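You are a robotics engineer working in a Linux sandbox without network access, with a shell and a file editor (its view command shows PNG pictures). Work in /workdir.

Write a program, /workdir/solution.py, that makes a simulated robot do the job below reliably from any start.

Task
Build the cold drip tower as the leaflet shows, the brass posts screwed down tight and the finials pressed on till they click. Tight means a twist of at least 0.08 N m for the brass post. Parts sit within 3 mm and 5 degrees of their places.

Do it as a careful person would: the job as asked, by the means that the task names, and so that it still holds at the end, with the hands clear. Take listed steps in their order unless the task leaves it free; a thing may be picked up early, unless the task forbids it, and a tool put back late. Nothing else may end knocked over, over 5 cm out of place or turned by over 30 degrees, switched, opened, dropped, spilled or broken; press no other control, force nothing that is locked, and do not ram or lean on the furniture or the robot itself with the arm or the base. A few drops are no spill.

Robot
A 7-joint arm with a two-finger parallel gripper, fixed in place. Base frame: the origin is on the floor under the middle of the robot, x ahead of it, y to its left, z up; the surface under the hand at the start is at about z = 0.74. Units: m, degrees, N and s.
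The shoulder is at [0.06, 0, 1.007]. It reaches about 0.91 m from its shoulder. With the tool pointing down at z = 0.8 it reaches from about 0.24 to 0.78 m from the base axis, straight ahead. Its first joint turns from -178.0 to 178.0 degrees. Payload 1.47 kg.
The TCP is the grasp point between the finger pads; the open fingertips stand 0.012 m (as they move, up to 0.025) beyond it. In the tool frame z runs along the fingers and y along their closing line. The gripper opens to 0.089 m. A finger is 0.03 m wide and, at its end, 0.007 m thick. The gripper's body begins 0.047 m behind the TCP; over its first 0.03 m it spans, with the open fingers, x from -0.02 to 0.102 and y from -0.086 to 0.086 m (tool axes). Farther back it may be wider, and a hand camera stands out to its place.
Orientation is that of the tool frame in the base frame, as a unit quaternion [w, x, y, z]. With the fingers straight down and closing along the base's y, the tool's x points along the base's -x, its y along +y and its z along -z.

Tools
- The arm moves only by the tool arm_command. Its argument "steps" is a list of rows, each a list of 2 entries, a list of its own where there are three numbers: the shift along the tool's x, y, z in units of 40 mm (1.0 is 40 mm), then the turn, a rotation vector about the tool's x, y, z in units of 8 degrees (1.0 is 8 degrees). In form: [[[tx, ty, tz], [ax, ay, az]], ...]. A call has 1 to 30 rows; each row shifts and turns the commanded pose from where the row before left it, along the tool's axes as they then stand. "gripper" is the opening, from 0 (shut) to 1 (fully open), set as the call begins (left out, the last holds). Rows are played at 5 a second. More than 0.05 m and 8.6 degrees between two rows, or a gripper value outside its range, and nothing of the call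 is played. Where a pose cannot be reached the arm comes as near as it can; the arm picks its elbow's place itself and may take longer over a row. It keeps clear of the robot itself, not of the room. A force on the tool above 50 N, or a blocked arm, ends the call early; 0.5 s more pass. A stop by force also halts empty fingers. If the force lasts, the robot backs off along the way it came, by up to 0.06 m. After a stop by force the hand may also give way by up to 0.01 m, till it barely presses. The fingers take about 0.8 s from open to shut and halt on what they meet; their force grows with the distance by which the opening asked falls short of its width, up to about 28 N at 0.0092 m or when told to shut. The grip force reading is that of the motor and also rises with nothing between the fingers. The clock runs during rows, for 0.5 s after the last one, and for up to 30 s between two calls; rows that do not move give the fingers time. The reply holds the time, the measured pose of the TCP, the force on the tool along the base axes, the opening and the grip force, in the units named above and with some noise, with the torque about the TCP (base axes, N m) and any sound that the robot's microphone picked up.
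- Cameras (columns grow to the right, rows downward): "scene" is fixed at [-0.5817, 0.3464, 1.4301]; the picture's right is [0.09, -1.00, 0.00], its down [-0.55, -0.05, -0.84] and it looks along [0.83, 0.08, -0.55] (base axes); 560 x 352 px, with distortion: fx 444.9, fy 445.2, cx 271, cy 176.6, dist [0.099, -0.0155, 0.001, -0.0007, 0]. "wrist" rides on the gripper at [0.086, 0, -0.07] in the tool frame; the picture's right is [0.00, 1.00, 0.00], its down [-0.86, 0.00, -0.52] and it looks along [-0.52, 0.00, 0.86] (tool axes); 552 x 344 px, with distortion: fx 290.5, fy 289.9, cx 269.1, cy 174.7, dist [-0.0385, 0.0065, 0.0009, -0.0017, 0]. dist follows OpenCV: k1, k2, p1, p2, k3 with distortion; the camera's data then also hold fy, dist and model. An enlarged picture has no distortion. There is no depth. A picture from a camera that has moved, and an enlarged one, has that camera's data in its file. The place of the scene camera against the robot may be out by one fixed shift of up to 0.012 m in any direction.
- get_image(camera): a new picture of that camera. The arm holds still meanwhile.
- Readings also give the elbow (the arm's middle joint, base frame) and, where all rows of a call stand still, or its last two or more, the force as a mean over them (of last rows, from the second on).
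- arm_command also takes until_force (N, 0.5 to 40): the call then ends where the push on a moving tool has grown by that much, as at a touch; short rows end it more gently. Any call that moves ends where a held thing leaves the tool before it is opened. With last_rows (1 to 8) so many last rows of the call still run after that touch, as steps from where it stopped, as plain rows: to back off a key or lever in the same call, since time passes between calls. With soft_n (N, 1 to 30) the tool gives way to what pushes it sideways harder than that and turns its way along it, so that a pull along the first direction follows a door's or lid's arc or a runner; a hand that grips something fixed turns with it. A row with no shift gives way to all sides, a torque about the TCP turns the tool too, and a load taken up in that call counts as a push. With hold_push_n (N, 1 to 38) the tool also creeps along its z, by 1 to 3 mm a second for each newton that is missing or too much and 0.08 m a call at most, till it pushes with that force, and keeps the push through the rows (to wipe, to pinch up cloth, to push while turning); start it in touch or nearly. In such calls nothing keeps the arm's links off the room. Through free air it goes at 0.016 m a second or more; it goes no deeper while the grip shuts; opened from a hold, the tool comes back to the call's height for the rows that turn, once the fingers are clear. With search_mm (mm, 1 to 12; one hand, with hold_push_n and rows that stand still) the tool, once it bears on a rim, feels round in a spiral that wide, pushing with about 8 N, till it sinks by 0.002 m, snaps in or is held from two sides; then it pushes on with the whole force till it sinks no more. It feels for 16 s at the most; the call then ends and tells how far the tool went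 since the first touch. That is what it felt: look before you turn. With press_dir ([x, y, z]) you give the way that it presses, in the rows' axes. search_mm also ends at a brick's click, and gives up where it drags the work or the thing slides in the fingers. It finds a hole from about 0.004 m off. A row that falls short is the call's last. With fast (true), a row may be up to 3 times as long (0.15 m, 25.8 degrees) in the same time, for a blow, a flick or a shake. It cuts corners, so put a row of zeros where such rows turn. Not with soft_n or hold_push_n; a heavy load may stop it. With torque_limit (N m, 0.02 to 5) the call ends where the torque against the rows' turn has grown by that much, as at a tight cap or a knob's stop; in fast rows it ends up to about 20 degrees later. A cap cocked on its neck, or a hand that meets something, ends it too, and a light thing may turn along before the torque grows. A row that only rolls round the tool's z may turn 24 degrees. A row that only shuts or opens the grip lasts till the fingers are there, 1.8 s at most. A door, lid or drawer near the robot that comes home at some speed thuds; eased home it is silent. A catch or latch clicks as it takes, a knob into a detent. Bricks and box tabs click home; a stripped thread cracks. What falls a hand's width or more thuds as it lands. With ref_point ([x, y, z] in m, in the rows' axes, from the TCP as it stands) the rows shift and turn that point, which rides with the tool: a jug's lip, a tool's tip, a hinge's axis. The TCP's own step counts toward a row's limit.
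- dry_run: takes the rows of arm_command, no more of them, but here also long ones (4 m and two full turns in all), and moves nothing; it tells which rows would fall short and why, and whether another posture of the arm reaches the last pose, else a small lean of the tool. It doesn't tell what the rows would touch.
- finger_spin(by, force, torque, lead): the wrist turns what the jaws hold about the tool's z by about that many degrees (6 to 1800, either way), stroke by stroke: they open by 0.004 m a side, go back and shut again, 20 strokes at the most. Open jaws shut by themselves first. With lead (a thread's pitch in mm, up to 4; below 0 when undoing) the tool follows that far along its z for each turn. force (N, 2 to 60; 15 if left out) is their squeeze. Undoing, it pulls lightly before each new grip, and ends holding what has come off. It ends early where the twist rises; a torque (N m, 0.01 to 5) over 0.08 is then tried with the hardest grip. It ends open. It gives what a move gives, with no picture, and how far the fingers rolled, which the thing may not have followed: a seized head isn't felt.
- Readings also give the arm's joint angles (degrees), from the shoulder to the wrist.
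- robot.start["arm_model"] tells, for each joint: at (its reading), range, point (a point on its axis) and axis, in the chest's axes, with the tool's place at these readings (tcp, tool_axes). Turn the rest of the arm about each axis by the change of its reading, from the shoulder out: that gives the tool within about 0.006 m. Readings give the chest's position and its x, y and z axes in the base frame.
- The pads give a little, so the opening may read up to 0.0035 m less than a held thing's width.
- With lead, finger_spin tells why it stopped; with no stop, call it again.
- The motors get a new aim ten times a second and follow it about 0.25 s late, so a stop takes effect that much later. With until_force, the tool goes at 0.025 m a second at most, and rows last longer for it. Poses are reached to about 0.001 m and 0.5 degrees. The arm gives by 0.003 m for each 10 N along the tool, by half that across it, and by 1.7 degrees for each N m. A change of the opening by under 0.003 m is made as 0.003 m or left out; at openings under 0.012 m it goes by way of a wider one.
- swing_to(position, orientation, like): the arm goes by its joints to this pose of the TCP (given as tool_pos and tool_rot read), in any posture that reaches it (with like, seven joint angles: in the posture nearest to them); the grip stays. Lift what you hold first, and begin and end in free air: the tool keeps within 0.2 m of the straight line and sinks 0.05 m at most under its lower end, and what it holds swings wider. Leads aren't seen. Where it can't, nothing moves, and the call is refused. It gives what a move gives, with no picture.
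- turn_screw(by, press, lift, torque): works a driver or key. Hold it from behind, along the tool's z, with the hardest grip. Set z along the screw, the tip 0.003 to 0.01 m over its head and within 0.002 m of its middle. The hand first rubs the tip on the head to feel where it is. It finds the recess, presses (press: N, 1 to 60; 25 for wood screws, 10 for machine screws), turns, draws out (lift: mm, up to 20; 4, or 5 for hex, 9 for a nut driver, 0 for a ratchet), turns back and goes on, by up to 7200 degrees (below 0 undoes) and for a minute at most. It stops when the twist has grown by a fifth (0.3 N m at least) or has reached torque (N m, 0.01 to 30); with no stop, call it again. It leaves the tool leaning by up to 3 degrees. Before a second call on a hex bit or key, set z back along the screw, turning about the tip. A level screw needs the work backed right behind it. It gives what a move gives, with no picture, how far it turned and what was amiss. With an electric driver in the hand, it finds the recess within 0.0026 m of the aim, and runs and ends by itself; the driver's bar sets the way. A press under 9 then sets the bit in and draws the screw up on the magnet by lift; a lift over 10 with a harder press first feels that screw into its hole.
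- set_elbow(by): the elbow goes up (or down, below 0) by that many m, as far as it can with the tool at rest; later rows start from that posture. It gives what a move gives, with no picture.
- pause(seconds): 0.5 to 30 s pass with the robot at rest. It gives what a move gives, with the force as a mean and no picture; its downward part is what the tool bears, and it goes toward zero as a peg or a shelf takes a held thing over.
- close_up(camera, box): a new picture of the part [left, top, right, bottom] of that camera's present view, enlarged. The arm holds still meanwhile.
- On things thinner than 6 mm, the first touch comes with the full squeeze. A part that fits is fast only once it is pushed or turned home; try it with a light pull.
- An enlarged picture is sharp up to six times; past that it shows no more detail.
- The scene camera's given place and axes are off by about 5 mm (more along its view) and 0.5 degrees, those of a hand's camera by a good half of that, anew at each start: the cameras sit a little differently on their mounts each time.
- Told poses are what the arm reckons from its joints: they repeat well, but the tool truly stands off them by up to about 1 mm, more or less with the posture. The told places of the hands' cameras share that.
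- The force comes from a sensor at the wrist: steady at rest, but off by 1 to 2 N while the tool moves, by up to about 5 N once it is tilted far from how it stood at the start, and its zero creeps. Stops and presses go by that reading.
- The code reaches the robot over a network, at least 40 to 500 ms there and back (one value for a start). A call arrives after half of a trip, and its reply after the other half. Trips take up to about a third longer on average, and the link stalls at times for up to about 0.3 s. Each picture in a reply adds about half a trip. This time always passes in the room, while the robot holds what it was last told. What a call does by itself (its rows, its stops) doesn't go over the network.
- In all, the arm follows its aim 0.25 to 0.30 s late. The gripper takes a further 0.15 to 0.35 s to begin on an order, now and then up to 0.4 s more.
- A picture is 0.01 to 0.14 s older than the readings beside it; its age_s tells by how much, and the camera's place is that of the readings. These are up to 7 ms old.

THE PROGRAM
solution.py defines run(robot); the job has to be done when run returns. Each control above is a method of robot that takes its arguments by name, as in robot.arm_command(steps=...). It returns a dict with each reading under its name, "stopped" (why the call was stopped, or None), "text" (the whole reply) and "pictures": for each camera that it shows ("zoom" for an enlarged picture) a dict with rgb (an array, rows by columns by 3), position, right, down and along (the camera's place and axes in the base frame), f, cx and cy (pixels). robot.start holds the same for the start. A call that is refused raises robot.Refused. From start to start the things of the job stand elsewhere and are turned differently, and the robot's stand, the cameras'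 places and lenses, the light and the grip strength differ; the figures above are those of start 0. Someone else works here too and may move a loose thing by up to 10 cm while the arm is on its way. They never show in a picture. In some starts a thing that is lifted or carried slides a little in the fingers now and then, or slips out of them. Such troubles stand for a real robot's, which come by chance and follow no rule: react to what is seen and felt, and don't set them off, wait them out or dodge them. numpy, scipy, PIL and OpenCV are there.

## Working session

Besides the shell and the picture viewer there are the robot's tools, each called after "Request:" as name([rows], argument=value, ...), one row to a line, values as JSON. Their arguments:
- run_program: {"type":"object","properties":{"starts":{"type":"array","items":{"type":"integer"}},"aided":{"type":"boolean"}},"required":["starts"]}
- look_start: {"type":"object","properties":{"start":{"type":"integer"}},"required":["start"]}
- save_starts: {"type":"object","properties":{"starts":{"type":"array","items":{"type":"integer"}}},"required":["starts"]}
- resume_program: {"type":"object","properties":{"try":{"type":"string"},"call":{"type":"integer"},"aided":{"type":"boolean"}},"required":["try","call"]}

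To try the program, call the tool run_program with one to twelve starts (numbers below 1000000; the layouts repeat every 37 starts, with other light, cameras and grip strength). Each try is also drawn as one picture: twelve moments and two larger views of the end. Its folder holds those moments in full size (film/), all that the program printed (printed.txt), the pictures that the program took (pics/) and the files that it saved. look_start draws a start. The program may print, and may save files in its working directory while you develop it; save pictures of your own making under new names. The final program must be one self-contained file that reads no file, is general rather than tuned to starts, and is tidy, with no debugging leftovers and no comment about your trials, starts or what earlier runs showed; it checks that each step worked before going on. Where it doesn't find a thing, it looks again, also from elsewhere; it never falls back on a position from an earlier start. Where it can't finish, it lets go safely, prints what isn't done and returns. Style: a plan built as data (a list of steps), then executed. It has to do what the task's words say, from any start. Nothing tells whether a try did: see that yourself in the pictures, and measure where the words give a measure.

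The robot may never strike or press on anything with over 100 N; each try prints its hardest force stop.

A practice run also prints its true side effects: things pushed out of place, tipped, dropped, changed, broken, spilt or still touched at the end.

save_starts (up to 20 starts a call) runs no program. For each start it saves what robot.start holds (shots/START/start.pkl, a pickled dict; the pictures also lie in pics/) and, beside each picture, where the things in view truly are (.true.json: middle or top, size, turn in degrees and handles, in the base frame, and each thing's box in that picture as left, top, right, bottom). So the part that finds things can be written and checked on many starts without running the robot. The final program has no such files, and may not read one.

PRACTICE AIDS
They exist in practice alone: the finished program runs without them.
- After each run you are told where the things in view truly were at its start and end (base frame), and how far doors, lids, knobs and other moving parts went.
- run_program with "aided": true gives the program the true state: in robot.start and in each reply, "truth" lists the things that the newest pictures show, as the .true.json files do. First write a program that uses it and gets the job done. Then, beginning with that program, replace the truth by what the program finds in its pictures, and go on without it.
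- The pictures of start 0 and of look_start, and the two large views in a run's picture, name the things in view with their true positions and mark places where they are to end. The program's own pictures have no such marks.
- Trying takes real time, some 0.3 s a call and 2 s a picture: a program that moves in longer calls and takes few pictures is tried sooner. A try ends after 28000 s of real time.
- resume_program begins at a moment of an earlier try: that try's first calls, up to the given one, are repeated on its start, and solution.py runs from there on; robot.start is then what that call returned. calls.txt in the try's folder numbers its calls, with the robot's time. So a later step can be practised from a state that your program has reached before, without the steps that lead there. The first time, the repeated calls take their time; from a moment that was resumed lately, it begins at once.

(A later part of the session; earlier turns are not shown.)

```bash
cd /workdir && cat src/e_holds.py
```

```text
# ---------------------------------------------------------------- choosing how to hold a part

# A grip, in mm: where on the part the fingers close (along the frame's y), the width there, how far the
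# fingertips pass that place, how much wider they open, and what it costs to choose it.
Grip = namedtuple("Grip", "frame width bite spare cost", defaults=[11, 0])


def at(height, out=0):
    return shift(np.array([out, 0, height]) * MM)


MAKESHIFT = 8  # a grip that costs this much only serves to get a part out of a corner
YOKE_GRIPS = [Grip(at(7, 47), 26, 4), Grip(at(7, 47) @ turn(Z, 180), 26, 4)]
GRIPS = {
    "brass post": [Grip(at(73), 18, 10), Grip(at(48), 18, 6, 8, 2), Grip(at(20), 18, 6, 8, 2)],
    "black post": [Grip(at(90), 18, 10), Grip(at(56), 18, 6, 8, 2), Grip(at(20), 18, 6, 8, 2)],
    "walnut yoke": YOKE_GRIPS,
    "maple yoke": YOKE_GRIPS,
    "flask": [Grip(at(67.5), 40, 4.5), Grip(at(36), 56, 10, cost=0.5)],
    "brew cylinder": [Grip(at(56), 54, 11)],
    "sieve": [Grip(at(40), 54, 4), Grip(at(12), 44, 6, cost=2)],
    "spreader": [Grip(at(13.5), 48, 4)],
    "finial": [Grip(at(19), 21, 6), Grip(at(14.5) @ turn(X, 90), 29, 3.5, 7, MAKESHIFT),
               *(Grip(at(height) @ turn(X, side * slant), width, 3.5, 7, MAKESHIFT + 1)
                 for height, slant, width in ((12.2, 30, 27.8), (13, 60, 31.5)) for side in (-1, 1))],
    "valve": [Grip(at(36), 38, 4.5)],
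    "water cylinder": [Grip(at(56), 58, 11)],
    "lid": [Grip(at(22), 20, 6), Grip(at(10), 58, 3.5, cost=0.5)],
}
OVER_FINIAL = Grip(at(19), 0, -18, 0)
BACK_OFF = 0.07
CEILING = TABLE + 0.4  # the tool needs to go no higher to clear all that stands on the table


@dataclass(eq=False)
class Hold:
    """The tool's pose in a part's frame; the pinch in the tool's frame; the opening on the part, and round it."""
    pose: np.ndarray
    pinch: np.ndarray
    width: float
    wide: float
    cost: float

    @classmethod
    def of(cls, grip, lean=0, aside=0):
        width, bite = grip.width * MM, grip.bite * MM * max(0.7, abs(np.cos(np.radians(lean))))
        pinch = shift([-aside * MM, 0, fingertip(width) - bite])
        pose = grip.frame @ turn(Y, lean) @ turn(X, 180) @ inverse(pinch)
        end_on = abs(np.cos(np.radians(angle(pose[:3, :3] @ (Z - X), Z)))) ** 8
        return cls(pose, pinch, width, width + grip.spare * MM, grip.cost + 0.06 * abs(aside) + 2 * end_on)

    @cached_property
    def balls(self):
        return np.vstack([hand_balls(self.width), hand_balls(self.wide)])

    def fits(self, shape):
        """Whether nothing but the pads touches the part."""
        balls = hand_balls(self.width)
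        return (shape.distance(carry(self.pose, balls[:, :3])) - balls[:, 3]).min() > -0.0008

    def sunk(self, shape, down, width):
        """The hold after the part has slid that way, in the tool's frame, to a place of that width."""
        trials = [replace(self, pose=self.pose @ shift(-length * down), width=width, wide=width + 0.011)
                  for length in np.arange(0, 0.06, 0.001)]
        return next((trial for trial in trials if trial.fits(shape)), trials[-1])


SHUT = Hold(np.eye(4), np.eye(4), 0, 0, 0)


@cache
def holds(kind):
    choice = [Hold.of(*variant) for variant in product(GRIPS[kind], range(-180, 180, 15), (0, -10, 10))]
    return [hold for hold in choice if hold.fits(SHAPES[kind])]


def twins(thing):
    """The poses that look like the thing's; for a lying thing, the first has its y axis level."""
    pose = thing.pose
    if not thing.shape.period and abs(pose[2, 2]) < 0.999:
        pose = pose @ turn(Z, np.degrees(np.arctan2(pose[2, 1], pose[2, 0])))
    return np.array([pose @ turn(Z, spin) for spin in range(0, 360, thing.shape.period or 10)])


def shortfall(values, enough):
    return ((1 - values / enough).clip(0) ** 2).sum(-1)


def tilt_cost(tools):
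    return (angle(tools[:, :3, 2], -Z) / 35) ** 2


def pushers(part, way):
    """Poses of the shut hand just behind a part that is to be pushed that way, and their costs.

    The fingers must meet it below its middle, or they would wedge it against the table; the wider, the better.
    """
    foot, height = part.skin[:, 2].min(), np.ptp(part.skin[:, 2])
    frame = shift(np.r_[part.middle[:2], foot]) @ turn(Z, azimuth_of(way))
    leans = [turn(turn(Z, side)[:3, 0], tilt) for tilt in (15, 30, 45, 60) for side in range(0, 360, 30)]
    backs = np.outer(np.arange(part.shape.size / 2 + 0.04, 0, -0.002), -way)
    balls, tools, costs = hand_balls(0), [], []
    for lean, roll in product([np.eye(4), *leans], range(0, 360, 30)):
        tool = lean @ turn(Z, roll) @ turn(X, 180)
        tool[2, 3] = 0.003 - carry(tool, balls[:, :3])[:, 2].min()
        points = carry(tool, balls[:, :3])
        front = points[points[:, 2] < max(height, 0.01), 0].max()
        sides = points[(points[:, 0] > front - 0.004) & (points[:, 2] < height / 2 + 0.003), 1]
        width = np.ptp(sides) if len(sides) else 0
        for aside in (aside for aside in (0, -0.01, 0.01) if abs(aside) < width / 2 - 0.004):
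            placed = frame @ shift([-front, aside - sides.min() - width / 2, 0]) @ tool
            clear = (part.distance(carry(placed, balls[:, :3]) + backs[:, None]) - balls[:, 3]).min(1) > 0.003
            tools.append(shift(backs[clear.argmin() - 1]) @ placed)
            costs.append(40 * abs(aside) - 100 * width)
    return np.array(tools), np.array(costs)


Way = namedtuple("Way", "cost hold source grasp target release")
Push = namedtuple("Push", "cost tool offset")


class Planner:
    """Finds holds that are within reach and clear of all other things, both where a part is and where it goes."""

    def __init__(self, arm, things):
        self.arm, self.things = arm, things
        self.station = cache(self.station)

    def costs(self, tools, hold, thing):
        """The cost of each pose of the tool, with the ways to it and from it; infinite where one is blocked."""
        obstacles = [other for other in self.things if other is not thing]
        backs = [shift(-share * BACK_OFF * Z) for share in (0.3, 0.65, 1)]
        paths = [tools @ back for back in backs] + [shift(rise * Z) @ tools for rise in (0.015, 0.04, 0.08, 0.14)]
        paths = np.array(paths + [shift(rise * Z) @ paths[2] for rise in (0.04, 0.09)])
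        paths[..., 2, 3] = paths[..., 2, 3].clip(None, CEILING)
        costs, free = np.full(len(tools), np.inf), np.arange(len(tools))
        for poses in (tools[None], np.array([tools, *paths])):
            count = len(poses)
            joints, reached, gap = gaps(self.arm, poses[:, free].reshape(-1, 4, 4), hold.balls, obstacles)
            joints, gap = joints.reshape(count, len(free), 7), gap.reshape(count, len(free), -1).min(0)
            room = np.minimum(joints - Arm.LOWEST, Arm.HIGHEST - joints).min(0)
            good = reached.reshape(count, -1).all(0) & (gap.min(1) > 0.0003) & (room[:, 6] > 180 - Arm.ROLL_LIMIT)
            values = (4 * shortfall(gap[:, :1], 0.003) + 3 * shortfall(gap[:, 1:], 0.012)
                      + 2 * shortfall(room[:, [0, 1, 3, 4, 5]], [6, 15, 30, 15, 15])
                      + 0.5 * (joints[0, :, 6] / 160) ** 2)[good]
            free = free[good]
            if not len(free):
                return costs
        costs[free] = values + tilt_cost(tools[free])
        return costs

    def station(self, thing, hold):
        """The cost and the tool's pose of the best way to have the thing in that hold (None: it is in the hand)."""
        if thing is None:
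            return 0, None
        tools = twins(thing) @ hold.pose
        tools = tools[tools[:, 2, 2] < 0.3]
        costs = self.costs(tools, hold, thing) if len(tools) else [np.inf]
        best = np.argmin(costs)
        return costs[best], tools[best] if np.isfinite(costs[best]) else None

    def transfer(self, sources, choice, targets):
        """The best way from one of the sources to one of the targets in one of the holds, or None."""
        def least(things, hold):
            return min(0 if thing is None else tilt_cost(twins(thing) @ hold.pose).min() for thing in things)

        best = Way(np.inf, *[None] * 5)
        bounds = {hold: hold.cost + least(sources, hold) + least(targets, hold) for hold in choice if targets}
        for hold in sorted(bounds, key=bounds.get):
            if bounds[hold] > best.cost:
                break
            target = min(targets, key=lambda thing: self.station(thing, hold)[0])
            cost, release = self.station(target, hold)
            for source in sources if release is not None else ():
                more, grasp = self.station(source, hold)
                if hold.cost + cost + more < best.cost:
                    best = Way(hold.cost + cost + more, hold, source, grasp, target, release)
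        return best if best.hold else None

    def way(self, sources, choice, goal, parkings):
        """The way to the goal, or to a parking place from which the part can go on in another hold; or None."""
        firm = [hold for hold in holds(goal.kind) if hold.cost < MAKESHIFT]
        if way := self.transfer(sources, [hold for hold in choice if hold.cost < MAKESHIFT], [goal]):
            return way
        choice = [hold for hold in choice if any(self.station(source, hold)[0] < np.inf for source in sources)]
        targets = [goal]
        for _ in range(2):
            places = parkings[:]
            while way := self.transfer(sources, choice, places):
                if self.transfer([way.target], firm, targets):
                    return way
                places.remove(way.target)
            targets = [place for place in parkings if choice and self.transfer([place], firm, [goal])]
        return None

    def parkings(self, kind, top):
        """Poses in which a part could rest at the roomiest places of the table."""
        spots = grid(top.corners.min(0), top.corners.max(0), 0.02, TABLE + 0.01)
        room = np.min([1.4 * top.inset(spots), *(thing.distance(spots) - 0.15 * thing.shape.height
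                                               for thing in self.things)], axis=0)
        room = room.clip(None, 0.09) - 0.3 * np.abs(norm(spots - self.arm.foot) - 0.47)
        shape, places = SHAPES[kind], []
        for _ in range(2):
            spot = spots[room.argmax()] - 0.01 * Z
            room[norm(spots - spot) < 0.15] = -1
            places += [Thing(kind, shift(spot) @ pose)
                       for tilt in shape.stable_tilts[kind == "valve":] for pose in shape.attitudes(tilt, 45)]
        return [place for place in places if not any(overlap(place, thing) for thing in self.things)]

    def gains(self, part, offsets, top):
        """How much more room the part has after each of a row of shifts; none from where it would meet something."""
        others = [thing for thing in self.things if thing is not part]
        places = spread_out(part.skin, 60) + offsets[:, None]
        distances = np.dstack([other.distance(places) for other in others])
        nearest = np.column_stack([distances.min(1), top.inset(places).min(1) - 0.05])
        free = np.minimum.accumulate((nearest > nearest[0].clip(None, 0.005) - 0.002).all(1))
        room = (distances - [0.15 * other.shape.height for other in others]).min(2).clip(None, 0.06).mean(1)
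        return (room - room[0] - 0.06 * norm(offsets)) * free

    def push(self, part, top, tried):
        """The best straight push of a part into the open, unlike the ways tried before; or None."""
        pushes, others = [], [thing for thing in self.things if thing is not part]
        for azimuth in azimuth_of(part.pose[:3, 2]) + np.arange(0, 360, 10):
            way = turn(Z, azimuth)[:3, 0]
            offsets = np.outer(np.arange(0, 0.2, 0.01), way)
            gains = self.gains(part, offsets, top)
            if gains.max() < 0.002:
                continue
            tools, costs = pushers(part, way)
            costs += self.costs(tools, SHUT, part) + 3 * sum(angle(way, earlier) < 25 for earlier in tried)
            for index in np.argsort(costs)[:min(12, np.isfinite(costs).sum())]:
                sweep = np.array([shift(offset) @ tools[index] for offset in offsets])
                joints, reached, gap = gaps(self.arm, sweep, SHUT.balls, others)
                free = np.minimum.accumulate(reached & (gap.min(1) > 0.0003) & (abs(joints[:, 6]) < Arm.ROLL_LIMIT))
                if gains[last := (gains * free).argmax()] > 0.002:
                    pushes.append(Push(costs[index] - 150 * gains[last], sweep[0], offsets[last]))
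        return min(pushes, key=lambda push: push.cost, default=None)
```

```bash
cd /workdir && cat src/f_job.py
```

```text
# ---------------------------------------------------------------- the plan

# Lengths in mm: the height of the part's foot in the finished tower, how far it slides over or into the part
# that it goes onto, and how far it may still stand proud after the step.
Step = namedtuple("Step", "action kind corner height onto depth proud", defaults=[0])
PLAN = [
    *(step for corner in range(3) for step in (Step("put", "brass post", corner, 24, "base", 13, 8),
                                               Step("screw", "brass post", corner, 24, "base", 13))),
    Step("put", "flask", None, 24, "base", 6),
    Step("put", "walnut yoke", None, 112, "brass post", 23),
    Step("put", "brew cylinder", None, 109, "walnut yoke", 15),
    Step("put", "sieve", None, 144, "brew cylinder", 34),
    Step("put", "spreader", None, 179, "sieve", 8),
    *(Step("put", "black post", corner, 124, "brass post", 11) for corner in range(3)),
    Step("put", "maple yoke", None, 229, "black post", 23),
    *(step for corner in range(3) for step in (Step("put", "finial", corner, 241, "black post", 11, 5),
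                                               Step("press", "finial", corner, 241, "black post", 11))),
    Step("put", "valve", None, 211, "maple yoke", 30),
    Step("put", "water cylinder", None, 250, "valve", 10),
    Step("put", "lid", None, 311, "water cylinder", 7),
]
ATTEMPTS = 10
TIGHT = 0.12
TOUCH = 5

# Rings of views round the robot: radius, azimuths, slant, distance.
SURVEY = [(0.64, np.linspace(-66, 106, 8), -10, 0.43), (0.25, np.linspace(95, -55, 6), 22, 0.5)]
WHOLE_TABLE = 0.95
# Views of the base that show how the camera sits on its mount: azimuth, slant, distance, shift to the side.
CALIBRATION = [(145, 50, 0.3, 0.05), (-145, 8, 0.28, -0.05), (-120, 31, 0.25, 0.07), (-60, 31, 0.35, -0.12),
               (0, 31, 0.25, -0.05), (60, 31, 0.35, 0.12), (120, 31, 0.25, 0)]
# Rounds of a search: the least agreement, and whether things are taken to stand as usual, to lie, or to lean.
ROUNDS = [(0.7, 0), (0.55, 0), (0.55, 1), (SEEN, 1), (SEEN, 2), (0.45, 0)]
STRICT_ROUNDS = [(0.7, 0), (0.7, 1)]


def describe(step):
    return f"{step.action} the {step.kind}" + ("" if step.corner is None else f" at corner {step.corner + 1}")


class Blocked(Trouble):
    """The hand can't get there; nothing has moved."""


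class Workplace:
    """What stands where and what the hand holds; moves and looks that keep this up to date."""

    def __init__(self, robot):
        self.hand = Hand(robot)
        self.arm = self.hand.arm
        self.things, self.done, self.pushes = [], {}, []
        self.faults, self.survey_offsets = 0, cycle((0, -12, -6))
        self.top = self.held = self.hold = self.taken = self.doubt = self.refuge = None

    @property
    def base(self):
        for thing in self.things:
            if thing.kind == "base":
                return thing
        raise Trouble("the base isn't found")

    @property
    def tower(self):
        return [self.base, *dict.fromkeys(self.done.values())]

    def loose(self, kind):
        return [thing for thing in self.things if thing.kind == kind and thing not in self.done.values()]

    def lacking(self, kind):
        return KINDS[kind].count - sum(thing.kind == kind for thing in [*self.things, self.held] if thing)

    def besides(self, *things):
        return [thing for thing in [*self.things, self.held] if thing and thing not in things]

    def forget(self, thing):
        self.things.remove(thing)
        self.done = {step: part for step, part in self.done.items() if part is not thing}

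    def bearing(self, point):
        return azimuth_of(point - self.arm.foot)

    def surprise(self, point, words):
        """The trouble to raise when things near the point need a new look."""
        self.doubt = np.r_[point[:2], TABLE]
        return Trouble(words)

    # ---- moving

    def check_grip(self):
        """Follows the held part with the tool. One that has slipped is gone, or caught again where it is thinner."""
        part, hand = self.held, self.hand
        if not part:
            return
        part.pose = hand.tool @ inverse(self.hold.pose)
        if hand.opening < self.hold.width - 0.006:
            hand.call("pause", seconds=1)
            log('   LOST', part.kind, part.middle, 'foot', round(part.skin[:, 2].min() - TABLE, 3), 'inset', round(self.top.inset(part.middle), 3), 'from tower', round(norm((part.middle - self.base.middle)[:2]), 3), 'opening', hand.opening)  #DEV
            if hand.opening < 0.004:
                self.held = None
                raise self.surprise(part.middle, f"the {part.kind} slipped out of the fingers")
            self.hold = self.hold.sunk(part.shape, unit(hand.down * (X + Z)), hand.opening + 0.001)
            self.taken, part.pose = (self.hold, hand.tool), hand.tool @ inverse(self.hold.pose)
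            raise Trouble(f"the {part.kind} slid through the fingers")

    def move(self, legs, **options):
        stopped = self.hand.follow(legs, **options)["stopped"]
        self.check_grip()
        if stopped:
            raise self.surprise(self.hand.tool[:3, 3], f"the arm was stopped ({stopped})")

    def slide(self, goal, stride=0.02):
        """Goes straight to the goal and makes sure that it is there."""
        for enough in (0.0005, 0.0008, 0.002, 0.003):
            miss = max(norm(self.hand.tool[:3, 3] - goal[:3, 3]), 0.001 * norm(rotation_vector(self.hand.tool, goal)))
            if miss < enough:
                return
            if enough > 0.001:
                log('   slide miss', round(miss, 4), self.hand.joints)  #DEV
                self.hand.raise_elbow()
            self.move([[self.hand.tool, goal]], stride=stride)
        raise Trouble("the arm fell short")

    def feel(self, goal, force, stride=0.004):
        """Goes toward the goal till it meets that force; returns how far short of it the tool has stayed."""
        way = unit(goal[:3, 3] - self.hand.tool[:3, 3])
        self.hand.follow([[self.hand.tool, goal]], stride, until_force=force)
        self.check_grip()
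        return (goal[:3, 3] - self.hand.tool[:3, 3]) @ way

    def withdraw(self):
        """Goes back the way it came, if the hand is among things."""
        if self.refuge is not None:
            refuge, self.refuge = self.refuge, None
            self.move([[self.hand.tool, refuge]], stride=0.012)

    def hazard(self, legs):
        """How much could go wrong if the held part fell on the way: from high up, near the edge, onto the tower."""
        tools = np.array([pose for leg in legs for pose in paced(leg, 0.01)])
        places = (tools @ inverse(self.hold.pose))[:, :3, 3]
        over = norm((places - self.base.middle)[:, :2]) < 0.11
        return ((places[:, 2] - TABLE + 0.02) * (1 + 8 * np.exp(-self.top.inset(places) / 0.05) + 2 * over)).sum()

    def carrying_route(self, goal):
        """The least hazardous way for the held part: direct, or low to some place beside the tower first."""
        start, arm = self.hand.tool, self.arm
        load = carry(inverse(self.hold.pose), self.held.shape.skin)
        balls = np.vstack([hand_balls(self.hand.opening), np.pad(load, ((0, 0), (0, 1)))])
        floor = 0.09 if any(map(self.lacking, KINDS)) else 0.025
        routes = [route(arm, start, self.hand.joints, goal, balls, self.things, floor)]
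        for azimuth in range(0, 360, 45) if goal[2, 3] > start[2, 3] + 0.08 else ():
            spot = self.base.middle + 0.18 * turn(Z, azimuth)[:3, 0]
            via = shift(spot - carry(goal, load).mean(0) + 0.04 * Z) @ goal
            if first := route(arm, start, self.hand.joints, via, balls, self.things, floor):
                via = first[1][-1]
                second = route(arm, via, arm.solve(via[None])[0][0], goal, balls, self.things, floor)
                routes.append(second and first[:2] + second)
        return min(filter(None, routes), key=self.hazard, default=None)

    def travel(self, goal, opening=0.0):
        """Goes to the goal over all that stands in the way; an empty hand takes that opening."""
        self.withdraw()
        hand = self.hand
        balls = hand_balls(hand.opening if self.held else opening)
        column = np.array([shift(rise * Z) @ goal for rise in (0, 0.03, 0.06)])
        if gaps(self.arm, column, balls, self.things)[2].min() < 0:
            raise Blocked("there is no room for the hand")
        legs = self.carrying_route(goal) if self.held else route(
            self.arm, hand.tool, hand.joints, goal, np.vstack([balls, hand_balls(hand.opening)]), self.things,
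            0.16 if self.loose("leaflet") else 0.27)
        if legs is None:
            raise Blocked("there is no free way for the hand")
        if self.held: log('   carry', len(legs), round(self.hazard(legs), 2))  #DEV
        hand.raise_elbow()
        self.move(legs[:-1], stride=0.03 if self.held else 0.045)
        hand.raise_elbow()
        if not self.held:
            hand.grip(opening)
        self.move([[hand.tool, goal]], stride=0.03)

    # ---- looking

    def wide_view(self):
        view = self.hand.wide_view()
        return view.without([self.held]) if self.held else view

    def views_from(self, choices, take):
        """A view from the first free pose of each choice."""
        views = []
        for poses in choices:
            for pose in poses:
                try:
                    self.travel(pose)
                except Blocked:
                    continue
                views.append(take())
                break
        return views

    def survey(self):
        """Views of the whole table, from other places than the last time."""
        offset = next(self.survey_offsets)
        return self.views_from(
            ([self.hand.looking(self.arm.foot + radius * turn(Z, azimuth)[:3, 0], azimuth, slant, distance + more)
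              for more in (0, 0.06, 0.12)]
             for radius, azimuths, slant, distance in SURVEY for azimuth in azimuths + offset), self.wide_view)

    def views_round(self, point, slants, take):
        return self.views_from(
            ([self.hand.looking(point, self.bearing(point) + share * azimuth, slant, distance) @ shift(-0.04 * X)
              for share, slant, distance in product((1, 1.4, 0.5), slants, (0.32, 0.4, 0.48))]
             for azimuth in (-110, 0, 110)), take)

    def calibrate(self, enough):
        """Finds the camera's true place on the hand, and with it the base's studs."""
        base, hand = self.base, self.hand
        views = self.views_from(
            ([hand.looking(base.middle, self.bearing(base.middle) + azimuth, slant * share, distance) @ shift(side * Y)
              for share in (1, 0.6)] for azimuth, slant, distance, side in CALIBRATION),
            lambda: hand.view([base], 0.02))
        best = best_calibration(base, views)
        log('calibrated', len(views), round(best.value, 3), best.mount[:3, 3] * 1000, rotation_vector(np.eye(4), best.mount))  #DEV
        dump('cal', views, self)  #DEV
        if len(views) < 3 or best.value < enough:
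            raise Trouble("the base isn't seen clearly")
        base.pose, hand.mount = best.base.pose, best.mount

    def search(self, kinds, views, centre, radius, rounds):
        """Adds the lacking things that the views show."""
        for (least, oddness), kind in product(rounds, kinds):
            if self.lacking(kind) and (kind in GRIPS or not oddness):
                tilts = [USUAL_TILTS.get(kind, [0]), SHAPES[kind].stable_tilts, leaning_tilts(kind)][oddness]
                search = Search(kind, views, self.top, self.things, fallen=oddness > 0)
                patches = search.patches(centre, radius, (-0.024, -0.012, 0, 0.01) if oddness == 2 else (0,))
                self.things += search.find(self.hand.in_touch(patches), tilts, self.lacking(kind), least)
                log(' search', kind, least, oddness, self.lacking(kind), [round(float(v), 2) for v, _ in search.matches[:6]])  #DEV

    def find_base(self):
        """Surveys the table till the base is seen clearly; returns the survey's views, with the camera's true place."""
        for enough in (0.9, 0.85, 0.7):
            views = self.survey()
            self.top, self.things = Tabletop(views), []
            self.search(["base", "leaflet"], views, self.arm.foot, WHOLE_TABLE, [(0.3, 0)])
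            try:
                self.calibrate(enough)
            except Trouble as trouble:
                print(f"Looking again: {trouble}.")
                continue
            for view in views:
                view.pose = view.told @ self.hand.mount
            return views
        raise Trouble("the base isn't found")

    def begin(self):
        """Finds all things; if one isn't seen clearly, it starts anew with more views."""
        views = self.find_base()
        for leaflet in self.loose("leaflet"):
            if Search("leaflet", views, self.top, [self.base]).match(leaflet) < 0.6:
                self.forget(leaflet)
        self.search(KINDS, views, self.arm.foot, WHOLE_TABLE, ROUNDS[:2])
        if lacking := [kind for kind in KINDS if self.lacking(kind)]:
            print(f"Looking again for: {', '.join(lacking)}.")
            views += self.survey()
            self.things = [self.base]
            self.search(KINDS, views, self.arm.foot, WHOLE_TABLE, ROUNDS)
        dump('survey', views, self)  #DEV

    def confirm(self, thing, views):
        """Whether the views show a loose thing about where it was; its pose is brought up to date."""
        trial, others = copy(thing), self.besides(thing)
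        realign(trial, views, others, 0.008)
        value = settle(trial, views, others, 3, 0.3)
        log('   confirm', thing.kind, round(value, 2), (trial.middle - thing.middle) * 1000)  #DEV
        if value > FAINT:
            realign(trial, views, others, 0.002)
            thing.pose = trial.pose
        return value > FAINT

    def follow_tower(self, views):
        """Brings the place of the base, and of all that is built on it, up to date if it has clearly changed."""
        tower, others, base = self.tower, self.besides(*self.tower), copy(self.base)

        def moved(pose):
            return [Thing(thing.kind, pose @ inverse(tower[0].pose) @ thing.pose) for thing in tower]

        def likeness(pose):
            parts = moved(pose)
            return np.mean([agreement(part, views, parts + others)[0] for part in parts[:4]])

        for span in (0.012, 0.004):
            realign(base, views, others + tower[1:], span)
        if agreement(base, views, others + tower[1:])[0] < 0.6:
            search = Search("base", views, self.top, others)
            found = search.find(search.patches(base.middle, 0.15), [0], 1, FAINT)
            base = found[0] if found else base
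        place = shift(base.middle - tower[0].middle) @ tower[0].pose
        trial = moved(max((place @ turn(Z, yaw) for yaw in range(-60, 60, 2)), key=likeness))
        fit(trial, views, LEVEL, others)
        log('   tower', round(likeness(tower[0].pose), 2), round(likeness(trial[0].pose), 2), (trial[0].middle - self.base.middle) * 1000, rotation_vector(self.base.pose, trial[0].pose))  #DEV
        if likeness(trial[0].pose) > max(SEEN, likeness(tower[0].pose) + 0.05):
            for thing, seen in zip(tower, trial):
                thing.pose = seen.pose

    def check_things(self, views):
        """Forgets the things that the views should show and don't."""
        if in_sight(self.base, views, []) > 1.5:
            self.follow_tower(views)
        for thing in self.besides(self.held, self.base):
            if in_sight(thing, views, self.besides(thing)) > 1.2:
                if thing in self.done.values():
                    there = agreement(thing, views, self.things, slack=0.002)[0] > GONE
                    log('   built', thing.kind, agreement(thing, views, self.things, slack=0.002))  #DEV
                else:
                    there = self.confirm(thing, views)
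                if not there:
                    self.forget(thing)
```

```bash
cd /workdir && cat src/g_build.py src/h_run.py
```

```text
class Job(Workplace):
    """The actions of the plan, and what to do when one of them goes wrong."""

    def goal(self, step):
        corner = np.eye(4) if step.corner is None else CORNERS[step.corner]
        return Thing(step.kind, self.base.pose @ corner @ shift(step.height * MM * Z))

    def part(self, step):
        """The part that an earlier step has put where this one works."""
        return next(part for put, part in self.done.items() if (put.kind, put.corner) == (step.kind, step.corner))

    def in_place(self, thing, step):
        goal = self.goal(step)
        off = (thing.pose[:3, 3] - goal.pose[:3, 3]) / MM
        turned = min(angle(thing.pose[:3, 0], twin[:3, 0]) for twin in twins(goal)) if goal.shape.period else 0
        return (norm(off[:2]) < 3 and -3.5 < off[2] < step.proud + 3
                and max(turned, angle(thing.pose[:3, 2], Z)) < 4 + step.proud)

    # ---- close looks

    def sighting(self, step, views, others):
        """The part as the views show it at or over its place, or None."""
        part = self.goal(step)
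        rises = np.outer(np.arange(-2, step.depth + 6), MM * Z)
        values = agreement(part, views, others, rises, 0.0015) - 3 * norm(rises)
        part.pose = shift(rises[values.argmax()]) @ part.pose
        fit([part], views, freedom((0.7, 0.7, 2), (1.5, 1.5, 1.5)), others)
        value = agreement(part, views, others)[0]
        log('   sighting', step.kind, round(value, 2), (part.pose[:3, 3] - self.goal(step).pose[:3, 3]) * 1000, round(angle(part.pose[:3, 2], Z), 1))  #DEV
        return part if value > (FAINT if self.in_place(part, step) else 0.55) else None

    def check_part(self, step, part):
        """Withdraws and makes sure that the part has stayed in its place; in doubt, by looks from all round."""
        self.withdraw()
        close_view, others = partial(self.hand.view, [part]), self.besides(part)
        views = [close_view()]
        seen = self.sighting(step, views, others)
        show(f'check', views[0], [seen or part], self)  #DEV
        if seen and not self.in_place(seen, step):
            seen = self.sighting(step, self.views_round(part.middle, (50, 35, 20), close_view), others)
        if not (seen and self.in_place(seen, step)):
            raise self.surprise(part.middle, f"the {step.kind} isn't seen in its place")
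        part.pose[:3, 3] = seen.pose[:3, 3]

    def seat(self, step):
        """The part's place, corrected by a close look at as much of the tower as the held part doesn't hide."""
        goal, tower = self.goal(step), self.tower
        under = [thing for thing in tower if thing.kind == step.onto and norm((thing.middle - goal.middle)[:2]) < 0.02]
        for thing in under:
            goal.pose[:2, 3] = (goal.pose[:2, 3] + thing.pose[:2, 3]) / 2
        view = self.hand.view([goal], 0.045)
        seen = [copy(thing) for thing in tower]
        others = self.besides(*tower)
        fit(seen, [view], freedom((0.6, 0.6, 0.4), (0, 0, 0.4)), others)
        values = [agreement(thing, [view], others + seen, fewest=0.12)[0] for thing in seen]
        goal.pose[:2] = (seen[0].pose @ inverse(tower[0].pose) @ goal.pose)[:2]
        log('   seat', np.sort(values)[:-4:-1], (goal.middle - self.goal(step).middle) * 1000)  #DEV
        show('seat', view, seen, self, others + seen)  #DEV
        shown = sum(view.shows(contour(thing, view.eye, others + seen)[0]).sum() for thing in seen)
        if shown > 60 and max(values) < FAINT:
            raise self.surprise(self.base.middle, "the tower isn't seen where it was")
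        return goal

    def measure_hold(self):
        """Brings the hold up to date, if the part is seen clearly in the fingers."""
        tool, (hold, first) = self.hand.tool, self.taken
        part = Thing(self.held.kind, tool @ inverse(hold.pose))
        view = self.hand.view([part], 0.02)
        downs = -np.linspace(tool[2, :3], first[2, :3], 1 + int(angle(tool[2, :3], first[2, :3]) / 20))
        seen, value = slid(part, view, tool @ hold.pinch, unit(downs * (X + Z)) @ tool[:3, :3].T)
        log('   in hand', round(value, 2), (seen.middle - part.middle) * 1000, Rotation.from_matrix(tool[:3, :3].T @ seen.pose[:3, :3] @ part.pose[:3, :3].T @ tool[:3, :3]).as_rotvec(degrees=True).round(1))  #DEV
        self.held = part; show('hand', view, [seen], self, [])  #DEV
        if value > FAINT:
            self.hold = replace(hold, pose=inverse(seen.pose) @ tool)
        self.check_grip()

    def release_pose(self, target):
        """The tool's pose, turned least from the present one, that has the held part as the target is."""
        poses = twins(target)
        if not target.shape.period:
            lean = Rotation.align_vectors(target.pose[:3, 2], self.held.pose[:3, 2])[0].as_matrix()
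            poses[:, :3, :3] = lean @ self.held.pose[:3, :3]
        return min(poses @ self.hold.pose, key=lambda tool: norm(rotation_vector(self.hand.tool, tool)))

    # ---- taking and leaving

    def close_in(self, tool):
        hover = tool @ shift(-BACK_OFF * Z)
        self.slide(hover)
        self.refuge = hover
        if self.feel(tool, TOUCH, 0.005) > 0.003:
            raise self.surprise(tool[:3, 3], "the fingers met something on their way")
        self.slide(tool)

    def pick(self, way):
        thing, hold, hand = way.source, way.hold, self.hand
        hover, views = way.grasp @ shift(-BACK_OFF * Z), []
        flat = angle((hover @ hand.camera)[:3, 3] - thing.middle, Z) > 55
        self.travel(shift(0.09 * flat * Z) @ hover, hold.wide)
        if flat:
            views.append(hand.view([thing], 0.02))
            self.slide(hover)
        views.append(hand.view([thing], 0.02))
        enough = FAINT if self.faults else SEEN
        found = self.confirm(thing, views) and agreement(thing, views[-1:], self.besides(thing))[0] > enough
        show(f'pick', views[-1], [thing], self)  #DEV
        if not found:
            self.forget(thing)
            raise self.surprise(thing.middle, f"the {thing.kind} isn't seen where it was")
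        tools = twins(thing) @ hold.pose
        grasp = min(tools, key=lambda tool: norm(rotation_vector(way.grasp, tool)))
        if np.isinf(Planner(self.arm, self.things).costs(grasp[None], hold, thing)[0]):
            raise Trouble(f"the {thing.kind} needs another hold")
        self.close_in(grasp)
        hand.grip(0)
        log('   gripped', round(hand.opening, 4), hold.width, hand.reading['force'])  #DEV
        if not -0.005 < hand.opening - hold.width < 0.002:
            hand.grip(hold.wide)
            raise self.surprise(thing.middle, f"the fingers didn't close on the {thing.kind} as meant")
        self.forget(thing)
        self.held, self.hold, self.refuge = Thing(thing.kind, hand.tool @ inverse(hold.pose)), hold, None
        self.taken, self.faults, self.pushes = (hold, hand.tool), 0, []
        self.move([[hand.tool, shift(0.025 * Z) @ hand.tool]], stride=0.006)

    def let_go(self, pose):
        """Opens the fingers; the part is then taken to rest in that pose."""
        part, self.held = Thing(self.held.kind, pose), None
        self.things.append(part)
        self.hand.grip(self.hold.wide)
        self.refuge = self.hand.tool @ shift(-BACK_OFF * Z)
        return part

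    def park(self, target, release):
        self.travel(shift(0.03 * Z) @ release)
        self.measure_hold()
        release = self.release_pose(target)
        self.slide(shift(0.02 * Z) @ release)
        if self.feel(shift(-0.008 * Z) @ release, TOUCH) > 0.014:
            raise self.surprise(target.middle, "something lies where the part was to rest")
        self.let_go(target.pose)
        self.withdraw()

    def set_aside(self):
        """Lays what is held on a free part of the table: at rest if the hold allows it, else as it is held."""
        planner, held = Planner(self.arm, self.things), self.held
        places = planner.parkings(held.kind, self.top)
        lowest = np.r_[held.middle[:2], held.skin[:, 2].min()]
        as_held = [Thing(held.kind, shift(np.r_[place.middle[:2], TABLE + rise] - lowest) @ held.pose)
                   for place in places[:1] + places[-1:] for rise in (0, 0.005)]
        way = planner.transfer([None], [self.hold], places) or planner.transfer([None], [self.hold], as_held)
        if not way:
            raise Trouble(f"there is no room to lay the {held.kind} down")
        self.park(way.target, way.release)

    def way_to(self, goal, without=None):
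        """How the held part, or else a loose one of the goal's kind, can go toward the goal; or None."""
        parts = [part for part in self.loose(goal.kind) if part is not without and not self.held]
        parts = [part for part in parts if norm(part.middle - goal.middle) < 0.06][:1] or parts
        planner = Planner(self.arm, self.besides(parts[0] if len(parts) == 1 else self.held, without))
        parkings = planner.parkings(goal.kind, self.top)
        if self.held:
            return planner.way([None], [self.hold], goal, parkings)
        return planner.way(parts, holds(goal.kind), goal, parkings)

    def push_clear(self, part, push):
        """Pushes a part out of a corner with the shut fingertips."""
        self.pushes.append(push.offset)
        self.travel(push.tool @ shift(-BACK_OFF * Z))
        self.close_in(push.tool)
        short = self.feel(shift(push.offset) @ push.tool, TOUCH, 0.005)
        log('   pushed clear', part.kind, push.offset * 1000, 'short', round(short * 1000), 'tilt', round(angle(push.tool[:3, 2], -Z)))  #DEV
        self.forget(part)
        self.doubt = part.middle + push.offset - short * unit(push.offset)
        self.slide(push.tool, 0.01)

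    def lay_aside(self, planner, part):
        """Moves a loose part to a roomy place; returns whether there was a way to."""
        if way := planner.transfer([part], holds(part.kind), planner.parkings(part.kind, self.top)):
            self.pick(way)
            self.park(way.target, way.release)
        return bool(way)

    def make_room(self, goal):
        """Lays aside what is held, or a neighbour that is in the hand's way; or pushes the part clear."""
        if self.held:
            return self.set_aside()
        planner, parts = Planner(self.arm, self.things), self.loose(goal.kind)
        apart = {thing: min(thing.distance(part.skin).min() for part in [*parts, goal])
                 for kind in GRIPS for thing in self.loose(kind) if thing not in parts[:1]}
        neighbours = sorted((thing for thing in apart if apart[thing] < 0.1), key=apart.get)
        for near in self.hand.in_touch(neighbours):
            if self.way_to(goal, without=near) and self.lay_aside(planner, near):
                return
        if not Planner(self.arm, self.besides(*parts)).transfer([None], holds(goal.kind), [goal]):
            raise self.surprise(goal.middle, f"there is no room for the hand where the {goal.kind} goes")
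        for part in parts:
            if np.ptp(part.skin[:, 2]) < 0.08 and (push := planner.push(part, self.top, self.pushes)):
                return self.push_clear(part, push)
        for near in neighbours:
            if self.lay_aside(planner, near):
                return

    def insert(self, step, release):
        hand, over = self.hand, shift((step.depth + 5) * MM * Z)
        self.travel(shift(0.022 * Z) @ over @ release)
        for _ in range(2):
            self.measure_hold()
            goal, planned = self.seat(step), release
            release = self.release_pose(goal)
            self.slide(over @ release, 0.01)
            if norm(release[:3, 3] - planned[:3, 3]) < 0.003:
                break
        self.refuge, beyond = hand.tool, shift(-0.008 * Z) @ release
        proud = self.feel(beyond, TOUCH, 0.003) / MM - 8
        log('   touch', round(proud, 1), (hand.tool[:3, 3] - release[:3, 3]) * 1000, hand.reading['force'], hand.reading['stopped'])  #DEV
        if missed := proud > step.depth - 3 > step.proud:
            hand.call("arm_command", steps=[hand.STILL] * 5, hold_push_n=8, search_mm=4, press_dir=hand.down.tolist())
            self.check_grip()
            proud = (hand.tool[2, 3] - release[2, 3]) / MM
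            log('   searched', round(proud, 1), (hand.tool[:3, 3] - release[:3, 3]) * 1000, hand.reading['force'], hand.reading['stopped'])  #DEV
        for force in (12, 20):
            if step.proud + 1.5 < proud < step.depth - 3:
                beyond = shift((release[2, 3] - 0.01 - hand.tool[2, 3]) * Z) @ hand.tool
                proud = self.feel(beyond, force, 0.003) / MM - 10
                log('   pushed', round(proud, 1), (hand.tool[:3, 3] - release[:3, 3]) * 1000, hand.reading['force'], hand.reading['stopped'])  #DEV
        if not -6 < proud < step.depth - 3:
            raise Trouble(f"the {step.kind} didn't go home")
        if step.corner is None and not missed:
            self.slide(shift(proud * MM * Z) @ release)
            log('   centred', (hand.tool[:3, 3] - release[:3, 3]) * 1000, hand.reading['force'])  #DEV
        return self.let_go(shift(np.clip(proud, 0, step.proud) * MM * Z) @ goal.pose)

    def reach(self, part, choice):
        """Hovers over a part of the tower; returns the tool's pose for the best of those holds."""
        if not (way := Planner(self.arm, self.things).transfer([None], choice, [part])):
            raise self.surprise(part.middle, f"there is no room for the hand at the {part.kind}")
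        self.travel(way.release @ shift(-BACK_OFF * Z), way.hold.wide)
        return way.release

    # ---- the actions of the plan

    def put(self, step):
        if self.held and (self.faults > 1 or self.held.kind != step.kind):
            self.set_aside()
        for part in self.loose(step.kind):
            if self.in_place(part, step):
                return part
        for _ in range(3):
            if not (self.held or self.loose(step.kind)):
                raise self.surprise(self.base.middle, f"no {step.kind} is found")
            goal = self.goal(step)
            if not (way := self.way_to(goal)):
                self.make_room(goal)
                raise Trouble(f"there was no room to take the {step.kind} to its place")
            log('  way', round(way.cost, 2), 'to goal' if way.target is goal else 'to parking', 'tilts', [t is not None and round(angle(t[:3, 2], -Z)) for t in (way.grasp, way.release)], way.hold.width)  #DEV
            if not self.held:
                self.pick(way)
            if way.target is goal:
                part = self.insert(step, way.release)
                self.check_part(step, part)
                return part
            self.park(way.target, way.release)
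        raise Trouble(f"the {step.kind} can't be turned the right way up")

    def screw(self, step):
        post, hold, hand = self.part(step), Hold.of(GRIPS[step.kind][0]), self.hand
        tool = self.reach(post, [hold])
        tool[:2, 3] = self.seat(step).middle[:2]
        self.close_in(tool)
        for _ in range(3):
            reply = hand.call("finger_spin", by=1800, lead=1.25, torque=TIGHT, force=20)
            hand.asked = None
            log('   spin', reply['stopped'], (hand.tool[:3, 3] - tool[:3, 3]) * 1000, reply.get('fingers rolled'))  #DEV
            if tight := "rose to the torque" in reply["text"]:
                break
        hand.grip(hold.wide)
        self.refuge = hand.tool @ shift(-BACK_OFF * Z)
        if not tight:
            raise self.surprise(post.middle, "the post doesn't get tight")
        self.check_part(step, post)
        return post

    def press(self, step):
        finial, hand = self.part(step), self.hand
        tool = self.reach(finial, [Hold.of(OVER_FINIAL, lean) for lean in (0, -15, 15)])
        self.close_in(tool)
        if self.feel(shift(-0.016 * Z) @ tool, TOUCH, 0.002) < 0.002:
            raise self.surprise(finial.middle, "the fingertips didn't meet the finial")
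        log('   on finial', round((hand.tool[2, 3] - fingertip(0) - self.goal(step).pose[2, 3] - finial.shape.height) * 1000, 1))  #DEV
        steady = {"steps": [hand.STILL] * 8, "press_dir": hand.down.tolist()}
        further = {"steps": [[(0.025 * hand.down).tolist(), [0, 0, 0]]] * 2 + [hand.STILL] * 3}
        for push in ({**steady, "hold_push_n": 24}, {**steady, "hold_push_n": 38}, further):
            reply = hand.call("arm_command", **push)
            log('   pressed', round((hand.tool[2, 3] - fingertip(0) - self.goal(step).pose[2, 3] - finial.shape.height) * 1000, 1), hand.reading['force'])  #DEV
            if norm(reply["force"]) < 12:
                raise self.surprise(finial.middle, "the fingertips slid off the finial")
            if "snap" in reply["text"]:
                break
        else:
            if not self.faults:
                raise self.surprise(finial.middle, "no click was heard")
            print(f"The finial at corner {step.corner + 1} may not be home: it bears the hardest push without a click.")
        self.check_part(step, finial)
        return finial

    # ---- carrying out the plan

    def take_stock(self, step, views, centre, radius, rounds):
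        """Brings all that the views show up to date; the step's part is also looked for at its place."""
        self.check_things(views)
        goal = self.goal(step)
        if placed := in_sight(goal, views, []) > 1.2:
            for thing in self.things[:]:
                if thing.kind == step.kind and norm(thing.middle - goal.middle) < 0.04:
                    self.forget(thing)
        self.search(KINDS, views, centre, radius, rounds[:1])
        if placed and self.lacking(step.kind) and (part := self.sighting(step, views, self.things)):
            if not any(overlap(part, thing) for thing in self.loose(step.kind)):
                self.things.append(part)
        self.search(KINDS, views, centre, radius, rounds[1:])
        dump(f'again{self.hand.calls}', views, self, centre=centre)  #DEV

    def look_on_tower(self, step):
        """Adds the step's part if it is seen caught askew near its place."""
        goal = self.goal(step)
        views = self.views_round(goal.middle + 0.01 * Z, (50, 35, 20), self.wide_view)
        search, foot = Search(step.kind, views, self.top, self.things, fallen=True), goal.pose[2, 3]
        perches = search.perches(self.tower, foot - 0.04, foot + step.depth * MM + 0.02)
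        self.things += search.find([perches], [0, *leaning_tilts(step.kind)], 1, 0.55)
        log(' perched', step.kind, [(round(float(v), 2), ((m.middle - goal.middle) * 1000).round(), round(angle(m.pose[:3, 2], Z))) for v, m in search.matches[:4]])  #DEV
        dump(f'perch{self.hand.calls}', views, self, step=tuple(step))  #DEV

    def look_again(self, step):
        """Looks round the place in doubt and, if the step's part isn't found there, on the tower and all the table."""
        centre, self.doubt, slants = self.doubt, None, (22, 0, -22)
        if norm(centre - self.base.middle) < 0.15:
            centre[2], slants = (TABLE + self.goal(step).middle[2]) / 2, (40, 22, 0)
        views = self.views_round(centre, slants, self.wide_view)
        self.take_stock(step, views, centre, 0.25, STRICT_ROUNDS if self.faults > 2 else ROUNDS)
        if self.lacking(step.kind):
            self.look_on_tower(step)
        if self.lacking(step.kind):
            self.take_stock(step, self.survey(), self.arm.foot, WHOLE_TABLE, ROUNDS)

    def inspect(self):
        """Looks at the finished tower; a part that has left its place counts as not put."""
        views = self.views_round(self.base.middle + 0.16 * Z, (50, 35, 20), lambda: self.hand.view(self.tower))
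        dump('final', views, self)  #DEV
        self.check_things(views)

    def carry_out(self, plan):
        attempts = Counter()
        while step := next((step for step in plan if step not in self.done), None):
            attempts[step] += 1
            if attempts[step] > ATTEMPTS:
                return
            log('STEP', describe(step), 't', self.hand.reading['t'], 'real', round(time.time() - _T0), 'calls', self.hand.calls)  #DEV
            try:
                self.withdraw()
                if self.doubt is not None:
                    self.look_again(step)
                if all(earlier in self.done for earlier in plan[:plan.index(step)]):
                    self.done[step] = part = getattr(self, step.action)(step)
                    part.pose[2, 3] = min(part.pose[2, 3], self.goal(step).pose[2, 3] + step.proud * MM)
                if len(self.done) == len(plan):
                    self.inspect()
            except Trouble as trouble:
                print(f"Trying to {describe(step)}: {trouble}.")
                log('TROUBLE', trouble)  #DEV
                self.faults += 1
                if self.faults > 1 and self.doubt is None:
                    self.doubt = self.base.middle
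            save(self)  #DEV

    def stand_clear(self):
        """Lets go of what is held, on the table or else on what is below, and takes the hand away."""
        with suppress(Trouble):
            if self.held:
                self.set_aside()
        with suppress(Trouble):
            if self.held:
                self.feel(shift((TABLE - self.hand.tool[2, 3]) * Z) @ self.hand.tool, TOUCH)
                self.let_go(self.held.pose)
            self.withdraw()


def run(robot):
    job = Job(robot)
    try:
        job.begin()
        save(job)  #DEV
        job.carry_out(PLAN)
    except Trouble as trouble:
        print(f"Can't begin: {trouble}.")
    job.stand_clear()
    left = [describe(step) for step in PLAN if step not in job.done]
    print(f"Not done: {'; '.join(left)}." if left else "The tower is built.")
    log('END', left[:1], 'real', round(time.time() - _T0), 'cpu', round(time.process_time()), 'rss', resource.getrusage(resource.RUSAGE_SELF).ru_maxrss // 1024)  #DEV
```

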